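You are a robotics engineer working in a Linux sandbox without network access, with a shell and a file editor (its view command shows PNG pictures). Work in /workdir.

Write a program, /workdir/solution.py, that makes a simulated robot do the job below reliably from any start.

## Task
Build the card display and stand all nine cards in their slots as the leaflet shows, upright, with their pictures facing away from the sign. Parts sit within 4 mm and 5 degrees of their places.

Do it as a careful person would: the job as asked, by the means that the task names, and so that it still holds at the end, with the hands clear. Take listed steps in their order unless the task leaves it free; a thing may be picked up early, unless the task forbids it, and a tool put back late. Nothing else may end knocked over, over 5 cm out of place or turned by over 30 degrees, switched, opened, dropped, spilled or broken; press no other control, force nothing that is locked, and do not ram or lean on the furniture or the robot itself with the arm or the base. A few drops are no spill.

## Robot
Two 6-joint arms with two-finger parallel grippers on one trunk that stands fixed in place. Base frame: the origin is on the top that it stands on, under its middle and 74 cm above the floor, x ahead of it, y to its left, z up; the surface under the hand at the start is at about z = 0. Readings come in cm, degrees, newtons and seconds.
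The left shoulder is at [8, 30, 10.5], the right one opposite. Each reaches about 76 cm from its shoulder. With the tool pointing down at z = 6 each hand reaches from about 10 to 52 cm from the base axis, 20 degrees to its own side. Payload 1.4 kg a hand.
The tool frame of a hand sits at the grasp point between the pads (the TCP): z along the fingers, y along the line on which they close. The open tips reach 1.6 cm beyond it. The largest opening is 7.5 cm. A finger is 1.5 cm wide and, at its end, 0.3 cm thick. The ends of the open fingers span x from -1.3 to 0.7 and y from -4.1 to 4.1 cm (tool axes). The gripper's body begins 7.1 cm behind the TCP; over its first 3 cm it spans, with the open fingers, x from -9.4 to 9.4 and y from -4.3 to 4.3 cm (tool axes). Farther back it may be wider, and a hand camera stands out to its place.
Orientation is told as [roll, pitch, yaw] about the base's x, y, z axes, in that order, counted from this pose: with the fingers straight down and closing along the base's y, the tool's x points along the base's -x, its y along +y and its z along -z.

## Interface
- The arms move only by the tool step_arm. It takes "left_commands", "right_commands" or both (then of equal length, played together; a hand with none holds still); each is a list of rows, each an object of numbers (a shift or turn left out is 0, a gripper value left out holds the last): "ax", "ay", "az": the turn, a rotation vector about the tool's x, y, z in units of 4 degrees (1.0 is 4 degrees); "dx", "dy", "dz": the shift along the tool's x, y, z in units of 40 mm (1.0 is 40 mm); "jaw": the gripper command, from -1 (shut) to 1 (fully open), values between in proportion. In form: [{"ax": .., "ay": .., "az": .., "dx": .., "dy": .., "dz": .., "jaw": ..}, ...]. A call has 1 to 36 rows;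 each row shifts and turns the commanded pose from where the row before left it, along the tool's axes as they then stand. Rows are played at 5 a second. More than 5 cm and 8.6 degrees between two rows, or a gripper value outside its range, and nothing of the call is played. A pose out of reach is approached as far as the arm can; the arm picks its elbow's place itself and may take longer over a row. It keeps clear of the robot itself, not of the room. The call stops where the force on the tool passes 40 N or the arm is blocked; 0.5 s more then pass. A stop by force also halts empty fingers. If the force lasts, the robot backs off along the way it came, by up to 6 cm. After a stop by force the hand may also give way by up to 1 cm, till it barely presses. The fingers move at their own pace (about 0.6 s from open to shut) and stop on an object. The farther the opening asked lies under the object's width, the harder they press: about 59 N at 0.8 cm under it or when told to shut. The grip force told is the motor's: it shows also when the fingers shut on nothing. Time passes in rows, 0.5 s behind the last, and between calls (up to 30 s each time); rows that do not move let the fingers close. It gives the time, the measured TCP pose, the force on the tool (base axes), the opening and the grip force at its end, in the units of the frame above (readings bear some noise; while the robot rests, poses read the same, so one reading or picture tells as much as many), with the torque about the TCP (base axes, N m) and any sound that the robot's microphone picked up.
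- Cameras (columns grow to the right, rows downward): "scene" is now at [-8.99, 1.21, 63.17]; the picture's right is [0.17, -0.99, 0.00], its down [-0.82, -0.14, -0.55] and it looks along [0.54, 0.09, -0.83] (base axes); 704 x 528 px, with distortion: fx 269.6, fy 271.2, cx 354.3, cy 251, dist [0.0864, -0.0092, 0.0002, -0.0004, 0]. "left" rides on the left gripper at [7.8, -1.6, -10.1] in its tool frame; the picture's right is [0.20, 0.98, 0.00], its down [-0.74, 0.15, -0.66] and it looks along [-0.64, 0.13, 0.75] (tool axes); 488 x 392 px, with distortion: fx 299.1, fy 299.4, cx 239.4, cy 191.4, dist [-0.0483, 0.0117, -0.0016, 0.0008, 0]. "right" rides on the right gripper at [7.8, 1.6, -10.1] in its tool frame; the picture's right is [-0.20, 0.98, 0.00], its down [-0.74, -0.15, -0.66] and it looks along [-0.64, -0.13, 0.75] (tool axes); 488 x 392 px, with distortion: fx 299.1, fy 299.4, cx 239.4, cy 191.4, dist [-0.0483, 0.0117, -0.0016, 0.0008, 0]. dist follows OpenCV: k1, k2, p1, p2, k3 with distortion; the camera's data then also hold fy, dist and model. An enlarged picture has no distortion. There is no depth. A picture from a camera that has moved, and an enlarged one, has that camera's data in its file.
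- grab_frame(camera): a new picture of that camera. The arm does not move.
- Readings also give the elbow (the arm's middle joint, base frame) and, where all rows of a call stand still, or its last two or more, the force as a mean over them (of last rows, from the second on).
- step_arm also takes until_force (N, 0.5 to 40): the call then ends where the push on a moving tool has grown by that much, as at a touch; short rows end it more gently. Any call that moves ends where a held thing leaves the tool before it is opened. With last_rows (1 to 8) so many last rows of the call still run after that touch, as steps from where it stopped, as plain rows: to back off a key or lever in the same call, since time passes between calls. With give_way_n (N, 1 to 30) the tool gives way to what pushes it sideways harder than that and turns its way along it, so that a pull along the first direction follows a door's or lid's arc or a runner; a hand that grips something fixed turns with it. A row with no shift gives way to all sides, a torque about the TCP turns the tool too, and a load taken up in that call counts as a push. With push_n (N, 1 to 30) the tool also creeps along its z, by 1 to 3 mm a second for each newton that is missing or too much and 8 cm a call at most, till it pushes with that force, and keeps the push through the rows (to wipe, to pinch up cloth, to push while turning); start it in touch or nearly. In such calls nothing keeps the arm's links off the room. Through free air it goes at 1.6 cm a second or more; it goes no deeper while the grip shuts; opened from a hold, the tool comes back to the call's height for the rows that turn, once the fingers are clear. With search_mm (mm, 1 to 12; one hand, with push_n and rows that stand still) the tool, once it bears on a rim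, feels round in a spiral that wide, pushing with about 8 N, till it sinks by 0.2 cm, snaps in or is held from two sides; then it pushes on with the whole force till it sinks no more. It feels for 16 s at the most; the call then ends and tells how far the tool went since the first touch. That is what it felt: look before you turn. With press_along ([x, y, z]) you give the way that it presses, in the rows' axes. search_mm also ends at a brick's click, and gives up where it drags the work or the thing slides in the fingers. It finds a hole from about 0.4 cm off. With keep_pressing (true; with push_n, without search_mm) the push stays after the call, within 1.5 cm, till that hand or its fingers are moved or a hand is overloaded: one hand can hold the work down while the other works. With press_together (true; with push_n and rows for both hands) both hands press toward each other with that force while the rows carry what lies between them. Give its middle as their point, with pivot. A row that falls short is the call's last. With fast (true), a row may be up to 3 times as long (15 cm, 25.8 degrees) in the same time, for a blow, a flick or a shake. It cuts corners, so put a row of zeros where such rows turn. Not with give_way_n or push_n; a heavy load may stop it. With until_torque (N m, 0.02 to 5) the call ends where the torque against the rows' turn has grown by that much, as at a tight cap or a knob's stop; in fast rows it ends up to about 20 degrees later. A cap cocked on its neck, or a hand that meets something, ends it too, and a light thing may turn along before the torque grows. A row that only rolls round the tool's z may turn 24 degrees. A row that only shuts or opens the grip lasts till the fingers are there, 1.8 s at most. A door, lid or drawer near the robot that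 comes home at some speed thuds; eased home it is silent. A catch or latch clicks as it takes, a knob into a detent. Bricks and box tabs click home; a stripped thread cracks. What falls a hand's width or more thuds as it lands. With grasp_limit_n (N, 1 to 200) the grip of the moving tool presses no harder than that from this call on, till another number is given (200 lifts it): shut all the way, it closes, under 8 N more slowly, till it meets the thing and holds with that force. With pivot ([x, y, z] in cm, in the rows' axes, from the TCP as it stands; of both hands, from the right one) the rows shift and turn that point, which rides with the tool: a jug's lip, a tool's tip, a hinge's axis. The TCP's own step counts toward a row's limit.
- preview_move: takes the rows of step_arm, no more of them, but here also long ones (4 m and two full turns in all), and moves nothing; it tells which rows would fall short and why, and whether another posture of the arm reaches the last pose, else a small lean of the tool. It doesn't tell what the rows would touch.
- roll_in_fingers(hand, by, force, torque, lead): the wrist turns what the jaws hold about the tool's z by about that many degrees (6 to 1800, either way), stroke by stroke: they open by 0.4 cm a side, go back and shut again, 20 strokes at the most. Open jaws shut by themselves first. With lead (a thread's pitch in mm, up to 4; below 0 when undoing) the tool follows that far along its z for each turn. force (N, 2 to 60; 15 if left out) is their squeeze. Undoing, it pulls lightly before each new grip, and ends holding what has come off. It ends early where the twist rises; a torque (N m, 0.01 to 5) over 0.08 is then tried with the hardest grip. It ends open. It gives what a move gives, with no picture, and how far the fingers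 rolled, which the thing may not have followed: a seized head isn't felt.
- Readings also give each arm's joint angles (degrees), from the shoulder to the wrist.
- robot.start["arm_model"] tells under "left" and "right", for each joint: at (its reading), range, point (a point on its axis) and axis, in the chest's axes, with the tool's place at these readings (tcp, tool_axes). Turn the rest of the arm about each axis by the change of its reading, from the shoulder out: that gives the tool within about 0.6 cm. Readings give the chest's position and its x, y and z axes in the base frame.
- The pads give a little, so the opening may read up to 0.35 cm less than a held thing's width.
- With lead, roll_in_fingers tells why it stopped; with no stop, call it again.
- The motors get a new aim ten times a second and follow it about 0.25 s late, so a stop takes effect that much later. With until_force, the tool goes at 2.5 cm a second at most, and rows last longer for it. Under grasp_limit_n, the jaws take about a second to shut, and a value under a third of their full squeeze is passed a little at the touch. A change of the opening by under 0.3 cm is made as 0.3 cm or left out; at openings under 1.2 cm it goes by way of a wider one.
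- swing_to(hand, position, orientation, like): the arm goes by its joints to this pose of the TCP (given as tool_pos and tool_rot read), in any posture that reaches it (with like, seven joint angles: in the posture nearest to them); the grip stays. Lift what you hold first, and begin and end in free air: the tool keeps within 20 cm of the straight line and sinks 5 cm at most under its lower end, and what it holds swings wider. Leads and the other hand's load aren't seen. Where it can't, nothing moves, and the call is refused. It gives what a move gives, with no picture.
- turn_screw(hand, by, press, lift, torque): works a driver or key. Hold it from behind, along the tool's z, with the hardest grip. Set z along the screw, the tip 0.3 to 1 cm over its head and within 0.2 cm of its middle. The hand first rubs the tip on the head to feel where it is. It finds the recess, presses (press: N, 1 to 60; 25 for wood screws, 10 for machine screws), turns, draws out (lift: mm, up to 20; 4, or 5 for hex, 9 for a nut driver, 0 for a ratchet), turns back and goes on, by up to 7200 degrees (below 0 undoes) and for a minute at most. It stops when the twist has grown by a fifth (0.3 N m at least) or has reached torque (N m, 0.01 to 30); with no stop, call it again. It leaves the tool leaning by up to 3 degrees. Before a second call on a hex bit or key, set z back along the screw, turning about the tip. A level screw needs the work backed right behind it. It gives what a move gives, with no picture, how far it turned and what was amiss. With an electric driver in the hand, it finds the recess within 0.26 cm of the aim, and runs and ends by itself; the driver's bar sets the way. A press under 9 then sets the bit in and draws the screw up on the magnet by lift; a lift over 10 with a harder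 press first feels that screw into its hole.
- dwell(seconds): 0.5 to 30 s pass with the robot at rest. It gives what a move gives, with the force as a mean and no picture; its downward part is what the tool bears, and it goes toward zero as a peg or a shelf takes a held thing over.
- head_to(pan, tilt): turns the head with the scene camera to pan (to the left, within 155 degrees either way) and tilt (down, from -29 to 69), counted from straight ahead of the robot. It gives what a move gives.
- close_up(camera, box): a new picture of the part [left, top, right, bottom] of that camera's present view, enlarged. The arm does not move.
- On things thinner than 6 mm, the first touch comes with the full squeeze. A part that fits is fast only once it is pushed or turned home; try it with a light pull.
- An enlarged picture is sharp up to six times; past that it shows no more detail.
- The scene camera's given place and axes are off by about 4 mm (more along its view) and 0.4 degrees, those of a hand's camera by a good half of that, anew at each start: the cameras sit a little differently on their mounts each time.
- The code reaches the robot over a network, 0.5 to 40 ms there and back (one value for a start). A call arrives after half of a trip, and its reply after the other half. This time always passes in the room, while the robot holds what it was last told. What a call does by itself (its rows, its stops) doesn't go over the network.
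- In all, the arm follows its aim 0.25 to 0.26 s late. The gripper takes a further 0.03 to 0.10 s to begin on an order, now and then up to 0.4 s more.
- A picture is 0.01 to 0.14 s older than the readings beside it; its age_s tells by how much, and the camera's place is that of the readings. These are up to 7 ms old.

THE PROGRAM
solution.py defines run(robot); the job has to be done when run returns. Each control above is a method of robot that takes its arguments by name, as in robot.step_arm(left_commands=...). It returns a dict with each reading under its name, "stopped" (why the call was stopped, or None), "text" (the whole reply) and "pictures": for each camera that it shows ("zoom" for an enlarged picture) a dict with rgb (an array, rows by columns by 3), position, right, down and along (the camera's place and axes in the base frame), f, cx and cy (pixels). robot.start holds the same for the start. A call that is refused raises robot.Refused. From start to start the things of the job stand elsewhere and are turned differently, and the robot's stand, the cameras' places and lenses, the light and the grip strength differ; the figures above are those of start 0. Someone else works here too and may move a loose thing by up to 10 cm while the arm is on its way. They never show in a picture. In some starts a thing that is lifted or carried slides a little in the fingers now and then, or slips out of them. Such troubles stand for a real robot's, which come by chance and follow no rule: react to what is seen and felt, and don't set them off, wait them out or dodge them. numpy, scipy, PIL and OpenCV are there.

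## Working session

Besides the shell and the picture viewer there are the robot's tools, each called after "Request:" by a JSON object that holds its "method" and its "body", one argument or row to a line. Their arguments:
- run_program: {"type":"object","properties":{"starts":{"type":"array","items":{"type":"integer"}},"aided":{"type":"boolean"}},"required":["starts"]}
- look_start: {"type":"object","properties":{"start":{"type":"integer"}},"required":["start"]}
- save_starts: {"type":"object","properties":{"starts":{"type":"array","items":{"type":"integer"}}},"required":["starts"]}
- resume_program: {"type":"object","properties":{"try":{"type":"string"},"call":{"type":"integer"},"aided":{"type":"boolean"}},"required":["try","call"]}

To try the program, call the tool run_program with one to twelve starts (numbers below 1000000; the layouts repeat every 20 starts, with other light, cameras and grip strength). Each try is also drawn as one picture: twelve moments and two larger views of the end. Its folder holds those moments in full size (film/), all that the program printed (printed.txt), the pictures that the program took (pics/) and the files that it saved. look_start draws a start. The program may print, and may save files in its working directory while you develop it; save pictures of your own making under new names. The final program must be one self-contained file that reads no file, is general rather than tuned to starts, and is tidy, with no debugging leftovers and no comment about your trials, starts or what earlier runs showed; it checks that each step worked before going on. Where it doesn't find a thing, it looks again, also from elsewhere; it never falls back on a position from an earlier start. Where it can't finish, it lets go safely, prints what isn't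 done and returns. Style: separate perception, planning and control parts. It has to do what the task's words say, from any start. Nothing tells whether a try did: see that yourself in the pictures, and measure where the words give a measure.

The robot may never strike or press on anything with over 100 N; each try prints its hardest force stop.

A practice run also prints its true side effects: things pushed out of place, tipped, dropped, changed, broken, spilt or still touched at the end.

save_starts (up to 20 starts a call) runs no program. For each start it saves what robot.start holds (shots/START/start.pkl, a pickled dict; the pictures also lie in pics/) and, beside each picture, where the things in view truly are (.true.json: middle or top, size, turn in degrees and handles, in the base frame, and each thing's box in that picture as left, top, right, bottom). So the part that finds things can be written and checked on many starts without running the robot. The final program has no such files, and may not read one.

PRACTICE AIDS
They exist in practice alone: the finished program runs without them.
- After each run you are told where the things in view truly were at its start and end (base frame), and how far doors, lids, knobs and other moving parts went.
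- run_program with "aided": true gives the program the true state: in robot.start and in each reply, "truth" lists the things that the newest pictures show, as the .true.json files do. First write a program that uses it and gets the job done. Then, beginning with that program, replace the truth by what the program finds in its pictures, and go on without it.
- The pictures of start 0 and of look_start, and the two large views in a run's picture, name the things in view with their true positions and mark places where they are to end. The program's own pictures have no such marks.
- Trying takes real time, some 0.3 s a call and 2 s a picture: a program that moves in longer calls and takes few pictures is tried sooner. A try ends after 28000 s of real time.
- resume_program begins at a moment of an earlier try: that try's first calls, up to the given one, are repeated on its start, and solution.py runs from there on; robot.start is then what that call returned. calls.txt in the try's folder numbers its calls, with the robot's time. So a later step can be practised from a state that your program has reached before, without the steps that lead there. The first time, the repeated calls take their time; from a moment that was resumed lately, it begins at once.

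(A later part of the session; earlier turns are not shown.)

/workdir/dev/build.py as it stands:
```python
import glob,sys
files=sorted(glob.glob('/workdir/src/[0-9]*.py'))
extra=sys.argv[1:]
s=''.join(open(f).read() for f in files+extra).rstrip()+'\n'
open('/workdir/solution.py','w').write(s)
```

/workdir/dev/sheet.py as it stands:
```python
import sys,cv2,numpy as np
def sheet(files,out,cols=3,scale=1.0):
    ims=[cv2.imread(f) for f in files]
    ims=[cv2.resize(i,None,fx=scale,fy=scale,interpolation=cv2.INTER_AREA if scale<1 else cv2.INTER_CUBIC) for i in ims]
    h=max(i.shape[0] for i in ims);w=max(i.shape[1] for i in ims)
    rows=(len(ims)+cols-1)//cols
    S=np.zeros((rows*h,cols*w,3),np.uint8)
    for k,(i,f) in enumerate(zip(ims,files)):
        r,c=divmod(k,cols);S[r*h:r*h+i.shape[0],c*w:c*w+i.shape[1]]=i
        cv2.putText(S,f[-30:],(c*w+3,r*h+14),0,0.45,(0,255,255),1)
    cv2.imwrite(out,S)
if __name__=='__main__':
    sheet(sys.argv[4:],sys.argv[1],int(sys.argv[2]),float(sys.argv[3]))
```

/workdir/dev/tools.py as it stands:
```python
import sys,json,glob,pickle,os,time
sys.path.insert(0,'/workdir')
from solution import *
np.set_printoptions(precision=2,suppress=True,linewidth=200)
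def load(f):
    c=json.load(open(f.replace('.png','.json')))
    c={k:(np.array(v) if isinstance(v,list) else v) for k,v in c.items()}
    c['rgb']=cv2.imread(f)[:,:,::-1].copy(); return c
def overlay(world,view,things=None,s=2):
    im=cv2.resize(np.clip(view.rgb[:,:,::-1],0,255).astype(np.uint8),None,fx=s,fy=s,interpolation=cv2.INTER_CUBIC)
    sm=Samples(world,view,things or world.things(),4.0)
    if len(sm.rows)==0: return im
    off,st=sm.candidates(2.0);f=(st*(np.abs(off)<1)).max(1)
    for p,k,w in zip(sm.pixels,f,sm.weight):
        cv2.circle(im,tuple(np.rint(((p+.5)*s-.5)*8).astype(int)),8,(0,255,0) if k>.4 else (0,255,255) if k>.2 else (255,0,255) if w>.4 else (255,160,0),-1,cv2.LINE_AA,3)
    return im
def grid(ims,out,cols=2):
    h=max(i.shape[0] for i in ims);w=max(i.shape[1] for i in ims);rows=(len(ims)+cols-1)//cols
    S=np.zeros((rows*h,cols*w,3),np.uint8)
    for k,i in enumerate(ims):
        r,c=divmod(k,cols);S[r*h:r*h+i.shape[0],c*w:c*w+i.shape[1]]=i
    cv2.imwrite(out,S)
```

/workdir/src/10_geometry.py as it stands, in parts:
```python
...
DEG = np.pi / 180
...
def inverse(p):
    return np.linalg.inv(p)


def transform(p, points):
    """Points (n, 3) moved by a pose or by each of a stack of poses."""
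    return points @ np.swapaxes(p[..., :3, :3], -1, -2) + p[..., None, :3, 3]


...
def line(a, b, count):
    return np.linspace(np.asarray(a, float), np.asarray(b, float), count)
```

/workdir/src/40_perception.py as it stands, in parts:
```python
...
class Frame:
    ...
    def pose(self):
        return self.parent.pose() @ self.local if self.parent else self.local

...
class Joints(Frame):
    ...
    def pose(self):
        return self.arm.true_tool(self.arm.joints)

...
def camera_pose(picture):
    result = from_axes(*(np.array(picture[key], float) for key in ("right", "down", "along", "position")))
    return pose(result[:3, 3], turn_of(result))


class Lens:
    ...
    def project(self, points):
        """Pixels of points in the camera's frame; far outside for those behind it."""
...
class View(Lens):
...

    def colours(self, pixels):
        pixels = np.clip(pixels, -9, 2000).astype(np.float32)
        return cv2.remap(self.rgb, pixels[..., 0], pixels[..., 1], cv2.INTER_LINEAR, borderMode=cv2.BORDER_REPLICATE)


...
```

```bash
cd /workdir && python3 - <<'E'
import re
p='src/40_perception.py';s=open(p).read()
s=s.replace("""    def colours(self, pixels):
        pixels = np.clip""","""    def colours(self, pixels):
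        if not pixels.size:
            return np.zeros(pixels.shape[:-1] + (3,), np.float32)
        pixels = np.clip""")
open(p,'w').write(s)
E
python3 dev/build.py && cd dev && python3 t1.py
```

```text
right 0 ['base 143 0.83 0.0 True'] 0.11 [-0.76  0.45  0.82  2.87 -0.57  3.26] [ 0.65 -0.25 -0.05]
right 1 ['base 151 0.90 0.0 True'] 0.05 [ 0.05  0.81  0.42  3.2  -0.77  4.43] [ 1.23 -0.72 -0.03]
right 2 ['base 187 0.96 0.0 True'] 0.06 [-0.02  0.71  0.5   3.32 -1.04  4.46] [ 1.48 -0.72 -0.19]
right 3 ['base 154 0.85 0.0 True', 'mat 0 0.00 0.0 False', 'tray 7 0.86 0.0 False'] 0.07 [-0.01  0.48  0.43  3.57 -1.12  4.44] [ 1.59 -0.72 -0.42]
right 4 ['base 175 0.81 0.0 True', 'mat 21 1.00 0.0 True', 'tray 120 0.83 3.7 True'] 0.18 [ 0.27  0.05  0.97  3.56 -1.22  4.66] [ 1.98 -0.92 -0.6 ]
right 5 ['base 194 0.83 0.7 True', 'mat 9 0.00 0.0 False', 'tray 257 0.80 0.0 True'] 0.11 [ 0.29  0.38  0.79  3.69 -1.31  4.51] [ 2.09 -0.91 -0.64]
right 6 ['base 155 0.93 0.0 True', 'mat 0 0.00 0.0 False', 'tray 82 0.63 0.0 True'] 0.08 [ 0.24  0.34  0.64  3.84 -1.33  4.52] [ 2.06 -0.9  -0.72]
right 7 ['base 171 0.96 0.0 True', 'mat 6 0.17 0.0 False', 'tray 179 0.70 0.0 True'] 0.09 [ 0.17  0.42  0.31  4.1  -1.31  4.46] [ 1.95 -0.86 -0.78]
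right 8 ['base 189 0.93 0.0 True', 'mat 293 0.98 0.0 True', 'tray 0 0.00 0.0 False'] 0.15 [ 0.29  0.45  0.31  4.1  -1.28  4.47] [ 2.04 -0.9  -0.8 ]
right 9 ['base 169 0.99 0.0 True', 'mat 125 0.89 2.4 True', 'tray 8 0.42 0.0 False'] 0.08 [ 0.33  0.45  0.27  4.14 -1.3   4.52] [ 2.03 -0.9  -0.82]
right 10 ['base 140 0.85 0.0 True', 'mat 0 0.00 0.0 False', 'tray 155 0.82 0.0 True'] 0.09 [ 0.32  0.43  0.29  4.14 -1.27  4.54] [ 2.03 -0.89 -0.8 ]
right 11 ['base 112 0.87 0.0 True', 'mat 47 0.99 0.0 True', 'tray 0 0.00 0.0 False'] 0.07 [ 0.33  0.4   0.29  4.17 -1.32  4.53] [ 2.04 -0.89 -0.81]
right 12 ['base 181 0.93 0.0 True', 'mat 0 0.00 0.0 False', 'tray 195 0.76 0.0 True'] 0.09 [ 0.32  0.39  0.28  4.19 -1.3   4.53] [ 2.03 -0.88 -0.81]
right 13 ['base 125 0.84 0.0 True', 'mat 10 1.00 0.0 False', 'tray 190 0.76 0.0 True'] 0.09 [ 0.3   0.34  0.2   4.27 -1.35  4.5 ] [ 2.04 -0.89 -0.89]
left 0 ['base 211 0.91 0.0 True'] 0.13 [-0.08 -0.08  0.02  0.68  1.36  2.48] [-0.5  -0.12  0.16]
left 1 ['base 148 0.88 0.0 True'] 0.05 [ 0.52 -0.23  0.96 -0.16  1.75  3.11] [-0.06 -0.03  0.29]
left 2 ['base 158 0.84 0.0 True'] 0.05 [ 0.34 -0.18  0.53  0.01  1.63  2.93] [-0.12 -0.04 -0.1 ]
left 3 ['base 145 0.92 1.7 True', 'mat 358 0.89 0.4 True', 'tray 31 0.48 0.0 False'] 0.11 [ 0.14  0.1   0.06 -0.04  1.4   2.91] [-0.46  0.03 -0.1 ]
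left 4 ['base 140 0.87 3.3 True', 'mat 179 0.77 0.0 True', 'tray 60 0.75 0.0 True'] 0.09 [ 0.26 -0.09  0.24 -0.08  1.59  2.88] [-0.4  -0.   -0.12]
left 5 ['base 141 0.94 0.0 True', 'mat 77 0.85 0.0 True', 'tray 60 0.61 0.0 True'] 0.09 [ 0.36 -0.37  0.73 -0.27  1.67  2.98] [-0.14 -0.03 -0.15]
left 6 ['base 198 0.88 0.0 True', 'mat 222 0.87 0.0 True', 'tray 39 0.67 0.0 True'] 0.11 [ 0.37 -0.32  0.76 -0.25  1.71  2.96] [-0.15 -0.04 -0.11]
left 7 ['base 128 0.75 0.0 True', 'mat 47 0.86 0.0 True', 'tray 345 0.74 0.0 True'] 0.11 [ 0.35 -0.48  0.79 -0.27  1.62  2.99] [-0.1   0.05 -0.2 ]
left 8 ['base 145 0.84 0.0 True', 'mat 48 0.98 0.0 True', 'tray 86 0.63 0.0 True'] 0.12 [ 0.46 -0.22  0.76 -0.27  1.53  3.11] [ 0.04  0.16 -0.1 ]
left 9 ['base 125 0.82 0.0 True', 'mat 4 1.00 0.0 False', 'tray 267 0.51 0.0 False'] 0.09 [ 0.46 -0.21  0.73 -0.29  1.56  3.07] [ 0.03  0.16 -0.1 ]
left 10 ['base 175 0.92 0.0 True', 'mat 240 0.94 0.0 True', 'tray 139 0.68 0.0 True'] 0.11 [ 0.44 -0.17  0.72 -0.32  1.52  3.09] [ 0.04  0.16 -0.1 ]
left 11 ['base 140 0.87 0.0 True', 'mat 295 0.90 0.0 True', 'tray 217 0.63 0.0 True'] 0.11 [ 0.42 -0.1   0.65 -0.32  1.5   3.05] [ 0.03  0.16 -0.11]
left 12 ['base 136 0.93 0.0 True', 'mat 217 0.97 0.0 True', 'tray 21 0.69 0.0 True'] 0.10 [ 0.39 -0.09  0.65 -0.31  1.5   3.04] [ 0.02  0.14 -0.12]
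left 13 ['base 256 0.78 2.3 True', 'mat 309 0.86 0.0 True', 'tray 45 0.62 0.0 True'] 0.13 [ 0.4  -0.04  0.54 -0.3   1.46  3.05] [ 0.03  0.17 -0.17]
```

View /workdir/view/a.png

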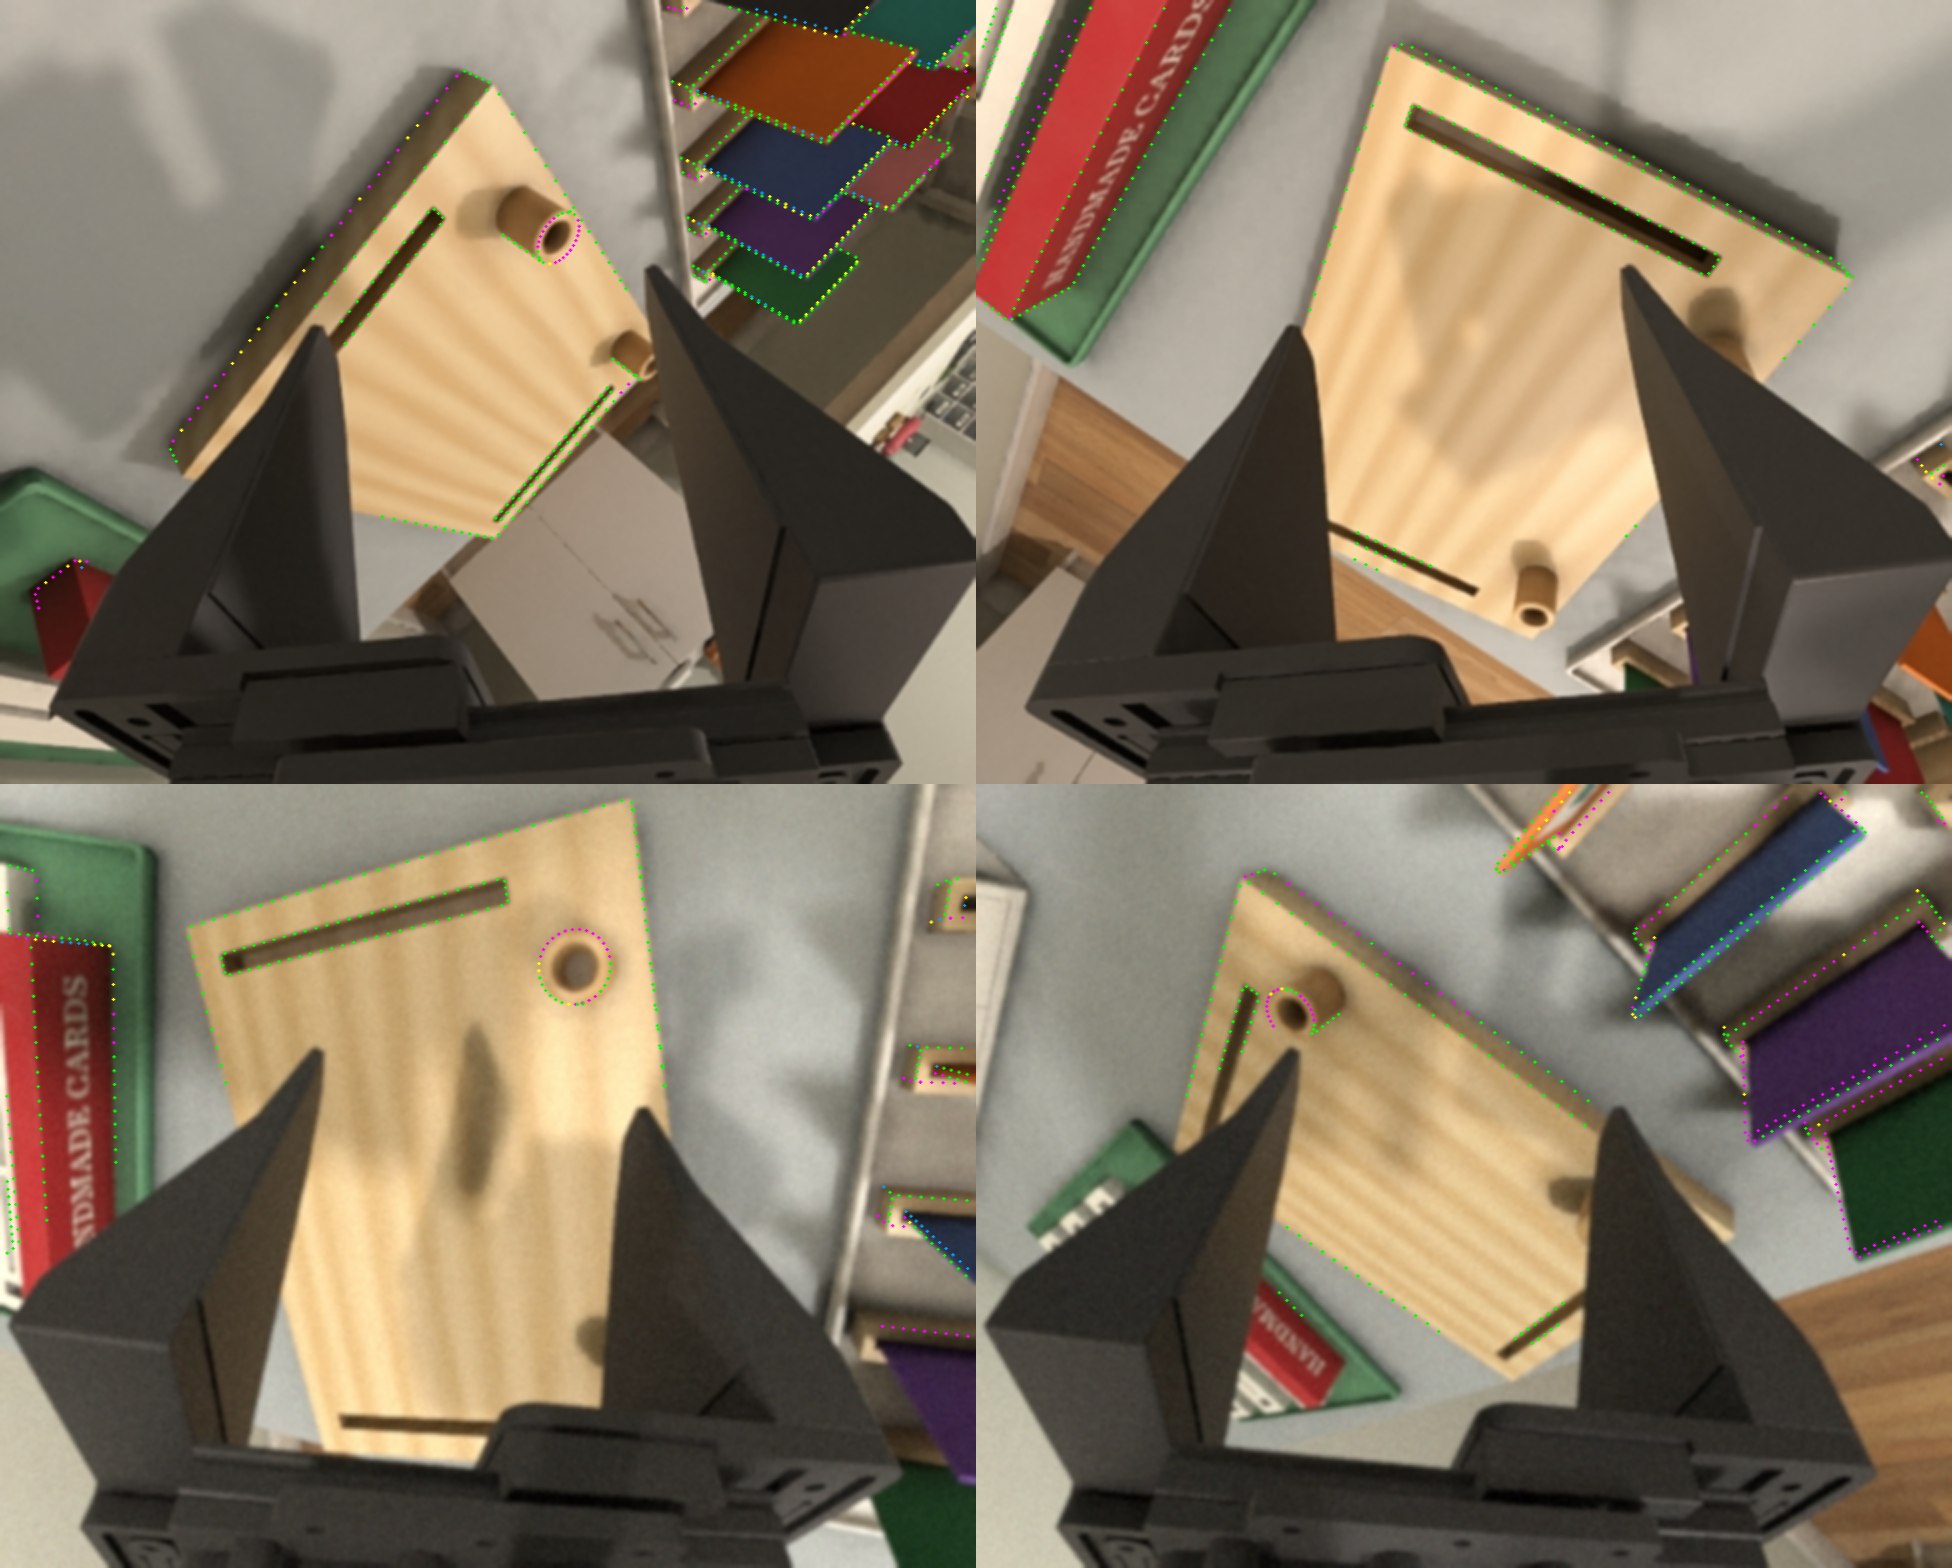

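```bash
cd /workdir && python3 dev/sheet.py view/a.png 3 0.75 shots/{1,2,3,4,6,10}/pics/000_scene.png; ls runs/005_start16/pics runs/006_start10/pics runs/008_start6/pics | grep png | tr '\n' ' '
```

```text
000_left.png 000_right.png 000_scene.png 002_scene.png 003_zoom.png 004_zoom.png 005_zoom.png 006_zoom.png 007_zoom.png 008_zoom.png 009_zoom.png 010_zoom.png 011_zoom.png 000_left.png 000_right.png 000_scene.png 003_scene.png 004_zoom.png 005_zoom.png 006_zoom.png 007_zoom.png 008_zoom.png 009_zoom.png 000_left.png 000_right.png 000_scene.png 003_zoom.png 004_left.png 005_right.png 009_zoom.png 010_left.png 011_right.png 014_zoom.png 015_left.png 016_right.png 020_zoom.png 021_left.png 022_right.png 024_right.png 025_zoom.png 
```

View /workdir/view/a.png

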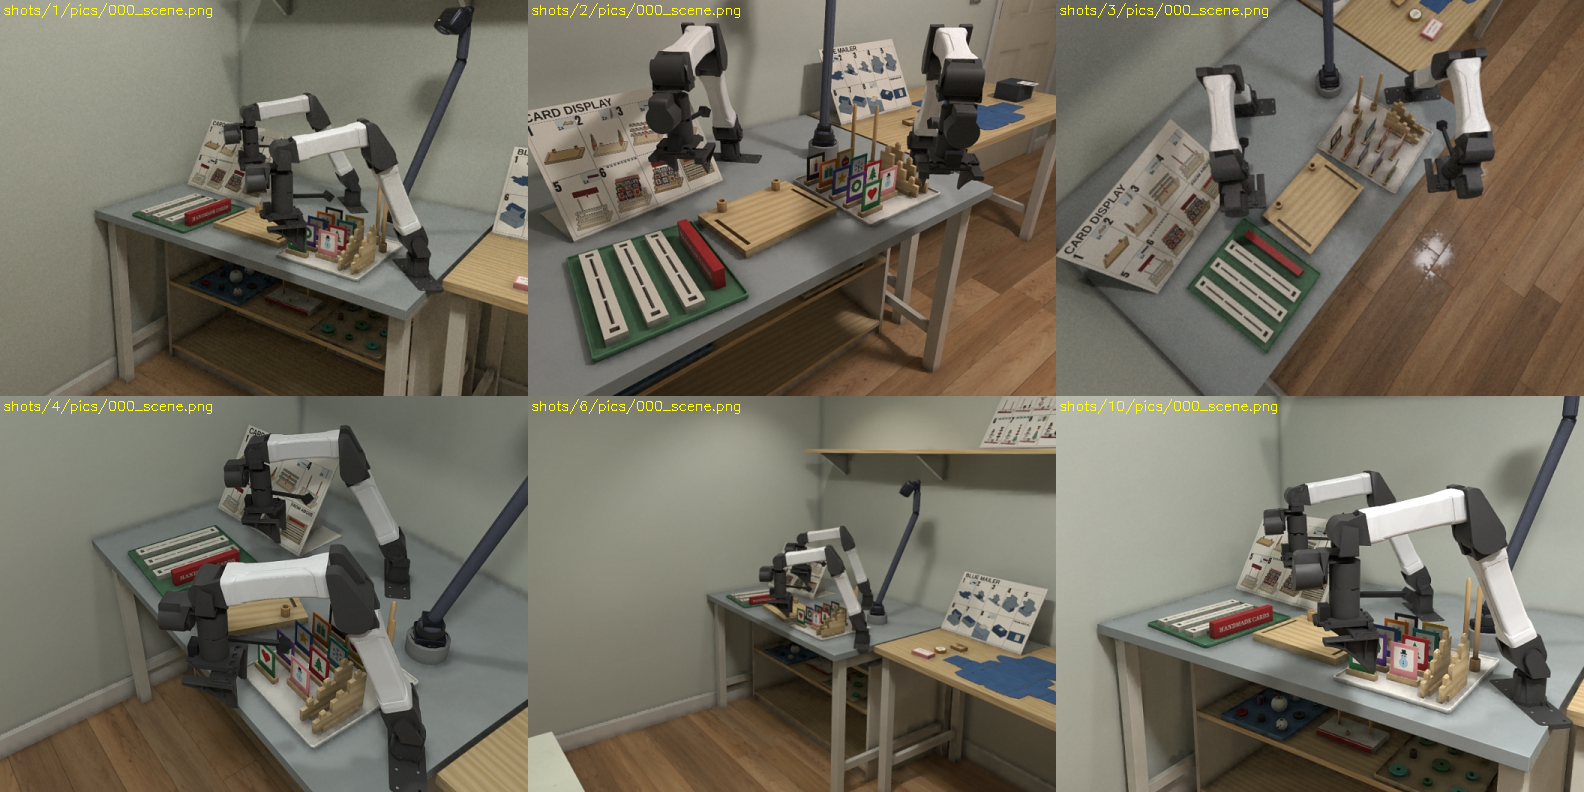

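```bash
cd /workdir && python3 - <<'E'
import cv2,numpy as np
ims=[]
for s,(x0,y0,x1,y1) in ((3,(0,140,260,410)),(4,(270,20,530,290)),(2,(0,80,280,350))):
    im=cv2.imread(f'shots/{s}/pics/000_scene.png')[y0:y1,x0:x1]
    im=cv2.resize(im,None,fx=2,fy=2,interpolation=cv2.INTER_CUBIC)
    for x in range((x0+19)//20*20,x1,20):
        cv2.line(im,((x-x0)*2,0),((x-x0)*2,6),(0,0,255));cv2.putText(im,str(x),((x-x0)*2-10,16),0,.3,(0,0,255))
    for y in range((y0+19)//20*20,y1,20):
        cv2.line(im,(0,(y-y0)*2),(6,(y-y0)*2),(0,0,255));cv2.putText(im,str(y),(7,(y-y0)*2+3),0,.3,(0,0,255))
    ims.append(im)
cv2.imwrite('view/a.png',np.hstack(ims))
E
```

```text
(no output)
```

View /workdir/view/a.png

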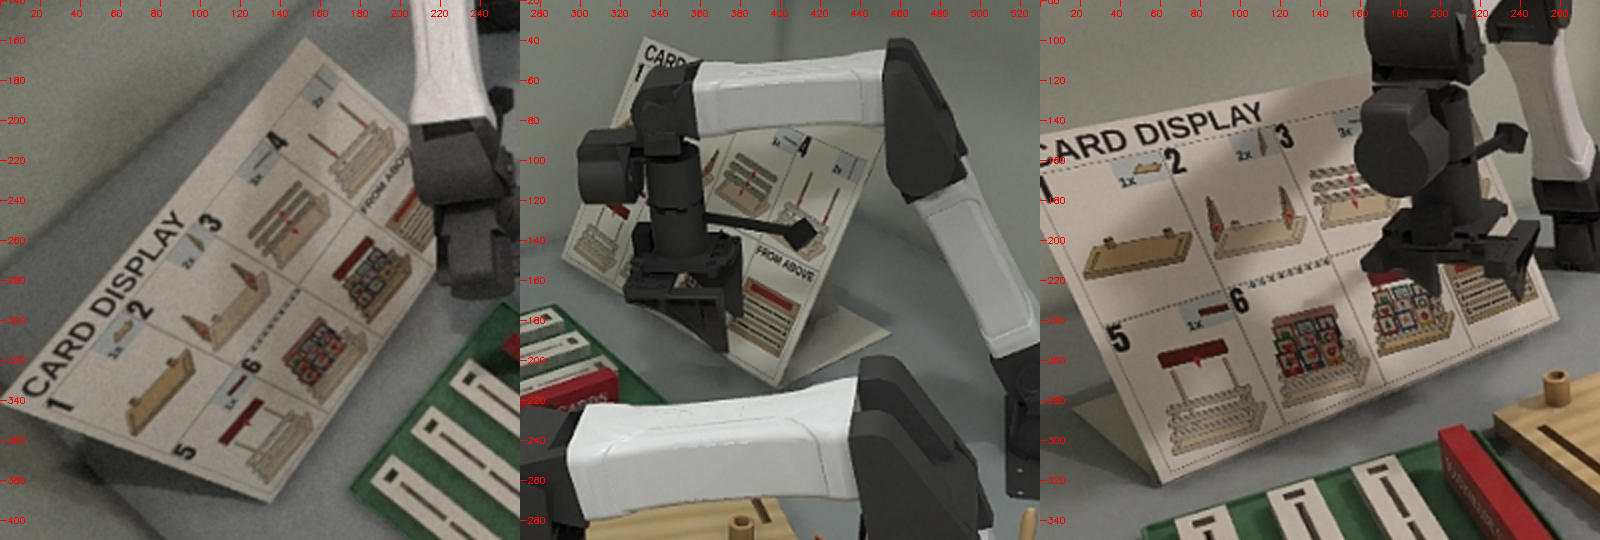

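```bash
cd /workdir/dev && cat > t2.py <<'E'
from tools import *
from scipy.optimize import least_squares
obs={3:{'tl':(0,341),'tr':(152.5,159),'bl':(136,391)},4:{'tl':(333,39),'bl':(291,150),'br':(400,213),'fr':(456,187)},2:{'bl':(60,323),'br':(259,240),'fl':(16,282)}}
P={s:load(f'/workdir/shots/{s}/pics/000_scene.png') for s in obs}
def res(v):
    W,H,le,F=v[:4];r=[]
    for k,s in enumerate(obs):
        x,y,a=v[4+3*k:7+3*k];T=pose([x,y,0],[0,0,a*DEG])
        for n,px in obs[s].items():
            p=np.array([(-W/2 if n[1]=='l' else W/2),{'t':H*np.sin(le*DEG),'b':0,'f':F}[n[0]],H*np.cos(le*DEG) if n[0]=='t' else 0])
            r+=list(Lens(P[s]).project(transform(inverse(camera_pose(P[s]))@T,p[None]))[0]-px)
    return r
r=least_squares(res,[42,30,25,15]+[52,-46,138]*3);print(r.x,r.fun)
for s in range(20):
    T={}
    for c in('scene','left','right'):
        for t in json.load(open(f'/workdir/shots/{s}/pics/000_{c}.true.json'))['things']:
            T[(t['name'],tuple(t['centre']))]=t
    g=lambda n:[(t['centre'][:2],t['yaw']) for k,t in sorted(T.items()) if k[0]==n]
    print(s,g('display base'),g('red tree card'),g('display sign'),len(g('card shelf')))
E
python3 t2.py
```

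```text
[ 41.86  30.03  30.05  19.03  50.17 -46.37 145.07  49.52 -50.29 140.2   40.29 -39.63 144.76] [ 0.01 -0.    0.08 -0.5  -0.09  0.46 -0.16  0.28  0.19 -0.66 -0.01  1.02  0.   -0.75  0.29 -1.2  -0.25  1.22 -0.12  0.7 ]
0 [([45.8, -7.0], -123.0)] [([24.9, 15.1], 135.0)] [([61.2, -25.2], -127.0)] 3
1 [([43.4, -8.4], 133.0)] [([24.7, 15.1], 135.0)] [([61.3, -20.8], -138.0)] 3
2 [([42.0, -10.4], 139.0)] [([24.7, 15.1], 135.0)] [([61.3, -21.2], -140.0)] 3
3 [([43.7, -9.5], 136.0)] [([25.1, 15.9], 141.0)] [([59.2, -23.2], -131.0)] 3
4 [([45.9, -8.6], 25.0)] [([24.7, 15.1], 135.0)] [([60.7, -23.0], -138.0)] 3
5 [([43.1, -9.2], 136.0)] [([24.7, 15.1], 135.0)] [([59.7, -22.3], -138.0)] 3
6 [([46.1, -7.5], 125.0)] [([24.7, 15.1], 135.0)] [([62.5, -23.4], -142.0)] 3
7 [([45.6, -6.1], 59.0)] [([24.7, 15.1], 135.0)] [([61.1, -24.7], -136.0)] 3
8 [([43.1, -10.7], 129.0)] [([24.7, 15.1], 135.0)] [([58.7, -24.0], -135.0)] 3
9 [([46.9, -6.6], 58.0)] [([25.7, 14.9], 138.0)] [([62.1, -22.3], -143.0)] 3
10 [([42.6, -9.6], 130.0)] [([24.7, 15.1], 135.0)] [([61.5, -22.4], -142.0)] 3
11 [([42.0, -9.8], 132.0)] [([24.7, 15.1], 135.0)] [([60.1, -22.4], -132.0)] 3
12 [([46.7, -8.4], 138.0)] [([25.5, 15.0], 137.0)] [([62.1, -22.9], -136.0)] 3
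13 [([46.1, -8.3], -155.0)] [([26.3, 14.7], 134.0)] [([62.2, -22.3], -140.0)] 3
14 [([44.6, -7.1], 138.0)] [([24.7, 15.1], 135.0)] [([60.8, -21.4], -135.0)] 3
15 [([43.2, -10.4], 127.0)] [([24.7, 15.1], 135.0)] [([61.4, -24.2], -137.0)] 3
16 [([41.9, -10.9], 132.0)] [([24.7, 15.1], 135.0)] [([59.7, -22.9], -133.0)] 3
17 [([43.8, -11.6], 134.0)] [([25.8, 14.5], 132.0)] [([59.5, -23.4], -135.0)] 3
18 [([43.1, -11.7], 133.0)] [([24.7, 15.1], 135.0)] [([60.9, -24.8], -134.0)] 3
19 [([46.3, -8.0], 140.0)] [([24.7, 15.1], 135.0)] [([59.8, -23.7], -135.0)] 3
```

```bash
cd /workdir && python3 - <<'E'
import pickle,numpy as np
d=pickle.load(open('shots/9/start.pkl','rb'))
print(d.keys())
print(d['arm_model']['right'])
print(d['text'][:1500])
E
cat runs/010_start23/solution.py | tail -70; cat runs/007_start9/solution.py | tail -50
```

```text
dict_keys(['stopped', 'text', 'clock', 'left_tool_pos', 'left_tool_rot', 'left_contact_force', 'left_torque', 'left_width', 'left_grasp_force', 'left_joint angles', 'left_elbow', 'right_tool_pos', 'right_tool_rot', 'right_contact_force', 'right_torque', 'right_width', 'right_grasp_force', 'right_joint angles', 'right_elbow', 'chest position', 'chest axes', 'pictures', 'arm_model'])
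{'at': [0.47, 26.16, 0.0, 73.61, 81.56, 89.57, -0.27], 'range': [[-148.0, 173.0], [-88.0, 118.0], [0.0, 0.0], [2.0, 175.0], [-88.0, 88.0], [2.0, 178.0], [-118.0, 118.0]], 'point': [[6.0, -30.0, -4.09], [8.0, -29.98, 0.0], [8.0, -29.98, 0.0], [19.64, -29.89, 23.7], [44.8, -29.68, 25.45], [48.58, -29.65, 17.96], [44.55, -29.66, 14.53]], 'axis': [[0.0, 0.0, 1.0], [-0.0082, 1.0, 0.0], [0.0, 0.0, 0.0], [-0.0082, 1.0, 0.0], [-0.0082, 1.0, 0.0], [-0.9997, -0.0082, 0.0233], [-0.0234, 0.0073, -0.9997]], 'slides': [False, False, False, False, False, False, False], 'tcp': [39.84, -29.62, 1.53], 'tool_axes': [[-0.9996, -0.0129, 0.0233], [-0.0127, 0.9999, 0.0076], [-0.0234, 0.0073, -0.9997]]}
clock: 0.0
left_tool_pos: [39.63, 29.6, 11.18]
left_tool_rot: [-0.4, 1.0, 0.1]
left_contact_force: [-0.2, -0.2, -0.2]
left_torque: [0.0, -0.05, 0.04]
left_width: 7.5
left_grasp_force: 0.0
left_joint angles: [0.4, 25.2, 0.0, 76.9, 78.9, 89.6, 0.5]
left_elbow: [19.18, 29.91, 34.4]
right_tool_pos: [39.84, -29.61, 12.04]
right_tool_rot: [0.4, 1.3, 0.7]
right_contact_force: [0.5, 0.3, -0.2]
right_torque: [0.02, 0.02, -0.02]
right_width: 7.5
right_grasp_force: 0.1
right_joint angles: [0.5, 26.2, 0.0, 73.6, 81.6, 89.6, -0.3]
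right_elbow: [19.6, -29.91, 34.21]
chest position: [-0.01, -0.02, 10.49]
chest axes: [[1.0, 0.0, 0.0], [0.0, 1.0, 0.0], [0.0, 0.0, 1.0]]
import numpy as np
from scipy.spatial.transform import Rotation as Ro
R0=np.diag([-1.,1,-1])
def rot(rpy): return Ro.from_euler('xyz',rpy,degrees=True).as_matrix()@R0
def rpy(R): return Ro.from_matrix(R@R0).as_euler('xyz',degrees=True)
def rodr(v):
    t=np.sqrt(v@v)
    if t<1e-12: return np.eye(3)
    k=v/t;K=np.array([[0,-k[2],k[1]],[k[2],0,-k[0]],[-k[1],k[0],0]])
    return np.eye(3)+np.sin(t)*K+(1-np.cos(t))*K@K
class Arm:
    def __init__(s,start,hand):
        m=start['arm_model'][hand]; s.idx=[0,1,3,4,5,6]
        s.at=np.array(m['at'])[s.idx]; s.rng=np.array(m['range'])[s.idx]
        c=np.array(start['chest position'])
        s.pt=np.array(m['point'])[s.idx]+c; s.ax=np.array(m['axis'])[s.idx]; s.ax/=np.linalg.norm(s.ax,axis=1)[:,None]
        s.tcp=np.array(m['tcp'])+c; U,_,V=np.linalg.svd(np.array(m['tool_axes']).T); s.R=U@V
    def chain(s,q):
        R=np.eye(3);t=np.zeros(3);P=[];A=[]
        for i in range(6):
            P.append(R@s.pt[i]+t);A.append(R@s.ax[i])
            Ri=rodr(s.ax[i]*np.radians(q[i]-s.at[i]))
            t=t+R@(s.pt[i]-Ri@s.pt[i]);R=R@Ri
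        return R@s.tcp+t,R@s.R,np.array(P),np.array(A)
    def fk(s,q): return s.chain(q)[:2]
    def ik(s,p,R,q0=None,clip=True,n=40):
        q=np.array(s.at if q0 is None else q0,float)
        for it in range(n):
            pp,RR,P,A=s.chain(q)
            e=np.r_[p-pp,20*Ro.from_matrix(R@RR.T).as_rotvec()]
            if e@e<1e-5:break
            J=np.r_[np.cross(A,pp-P).T,20*A.T]
            dq=np.degrees(np.linalg.solve(J.T@J+0.05*np.eye(6),J.T@e))
            dq*=min(1,25/np.abs(dq).max())
            q=q+dq
            if clip:q=np.clip(q,s.rng[:,0],s.rng[:,1])
        return q,np.sqrt(e@e)
import pickle
def tilted(yaw,t,roll=0,side=0): return rodr(np.array([0,0,np.radians(yaw)]))@rot([0,-t,0])@rodr(np.array([np.radians(side),0,0]))@rodr(np.array([0,0,np.radians(roll)]))
def strip(r): return {k:v for k,v in r.items() if k not in('pictures','truth')}
def run(robot):
    log=[];rng=np.random.default_rng(0)
    for hand,P in (('right',[([35,-15,20],tilted(30,30))]),('left',[([50,40,25],tilted(10,60,-70,20))])):
      a=Arm(robot.start,hand)
      for p,R in P:
        R=rot(np.round(rpy(R),2));p=np.array(p,float)
        r=robot.swing_to(hand=hand,position=[float(x) for x in p],orientation=[float(x) for x in rpy(R)])
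        q,e=a.ik(p,R);q0=q.copy();log.append((hand,'swing',q.copy(),strip(r)))
        r=robot.dwell(seconds=1);log.append((hand,'dwell',q.copy(),strip(r)))
        def go(q1,n=1,tag='step'):
            nonlocal q,p,R
            rows=[]
            for k in range(n):
                p1,R1=a.fk(q+(q1-q)*(k+1)/n);d=R.T@(p1-p)/4;w=np.degrees(Ro.from_matrix(R.T@R1).as_rotvec())/4
                rows.append(dict(zip(('dx','dy','dz','ax','ay','az'),map(float,np.r_[d,w]))));p,R=p1,R1
            q=q1;r=robot.step_arm(**{hand+'_commands':rows});log.append((hand,tag,q.copy(),strip(r)))
        def dw(t):
            r=robot.dwell(seconds=t);log.append((hand,'dwell',q.copy(),strip(r)))
        for k in range(6):dw(.5)
        for k in range(6):go(q,1)
        for k in range(2):
          for s in [1]*16+[-1]*16: go(q+s*np.array([.06,0,0,0,0,0]),1,'tri')
        for k in range(2):
          for s in [1]*16+[-1]*16: go(q+s*np.array([0,0,.1,0,0,0]),1,'tri')
        for k in range(3):
            go(q0+rng.uniform(-3,3,6),3,'rand')
            for k in range(4):dw(.5)
    pickle.dump(log,open('log.pkl','wb'));print(r['text'])
    def fk(s,q): return s.chain(q)[:2]
    def ik(s,p,R,q0=None,clip=True,n=40):
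        q=np.array(s.at if q0 is None else q0,float)
        for it in range(n):
            pp,RR,P,A=s.chain(q)
            e=np.r_[p-pp,20*Ro.from_matrix(R@RR.T).as_rotvec()]
            if e@e<1e-5:break
            J=np.r_[np.cross(A,pp-P).T,20*A.T]
            dq=np.degrees(np.linalg.solve(J.T@J+0.05*np.eye(6),J.T@e))
            dq*=min(1,25/np.abs(dq).max())
            q=q+dq
            if clip:q=np.clip(q,s.rng[:,0],s.rng[:,1])
        return q,np.sqrt(e@e)
import pickle
def tilted(yaw,t,roll=0,side=0): return rodr(np.array([0,0,np.radians(yaw)]))@rot([0,-t,0])@rodr(np.array([np.radians(side),0,0]))@rodr(np.array([0,0,np.radians(roll)]))
def strip(r): return {k:(v if k!='pictures' else {c:{a:b for a,b in p.items() if a!='rgb'} for c,p in v.items()}) for k,v in r.items()}
def run(robot):
    T=robot.start['truth']; log=[('start',None,strip(robot.start))]
    B=np.array([t['centre'] for t in T if t['name']=='display base'][0]); B[2]=2
    rng=np.random.default_rng(0)
    def call(n,**k):
        r=getattr(robot,n)(**k); log.append((n,k,strip(r))); return r
    call('swing_to',hand='left',position=[25,40,30],orientation=list(rpy(tilted(20,45))))
    for hand in ('right','left'):
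        a=Arm(robot.start,hand); n=0
        sgn=1 if hand=='left' else -1
        cam=np.array([7.8,-1.6*sgn,-10.1]); along=np.array([-.64,.13*sgn,.75])
        yaw0=np.degrees(np.arctan2(B[1]-30*sgn,B[0]-6))
        while n<22:
            R=tilted(yaw0+rng.uniform(-40,40),rng.uniform(-10,70),rng.uniform(-110,110),rng.uniform(-35,35))
            d=rng.uniform(24,36)
            p=B+rng.uniform(-2,2,3)-R@(along*d+cam)
            if p[2]<13 or (R@along)[2]>-0.5 or (p+R@cam)[2]<17: continue
            q,e=a.ik(p,R)
            if e>.05 or np.min(np.minimum(q-a.rng[:,0],a.rng[:,1]-q))<6: continue
            try: call('swing_to',hand=hand,position=[float(x) for x in p],orientation=[float(x) for x in rpy(R)])
            except robot.Refused as ex: print(ex); continue
            call('dwell',seconds=0.5)
            call('grab_frame',camera=hand); n+=1
        # small steps
        p=B+[0,0,12];R=tilted(yaw0,20)
        call('swing_to',hand=hand,position=[float(x) for x in p],orientation=[float(x) for x in rpy(R)])
        call('dwell',seconds=0.5);call('grab_frame',camera=hand)
        for key,s in (('dx',.05),('dy',.05),('dz',.05),('az',.25)):
            for sg in [1]*4+[-1]*8+[1]*4:
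                r=call('step_arm',**{hand+'_commands':[{key:s*sg},{}]})
                if hand=='right': call('grab_frame',camera=hand)
        call('swing_to',hand=hand,position=[20,30*sgn,30],orientation=list(rpy(tilted(0,45))))
    call('grab_frame',camera='scene')
    pickle.dump(log,open('log.pkl','wb'))
```

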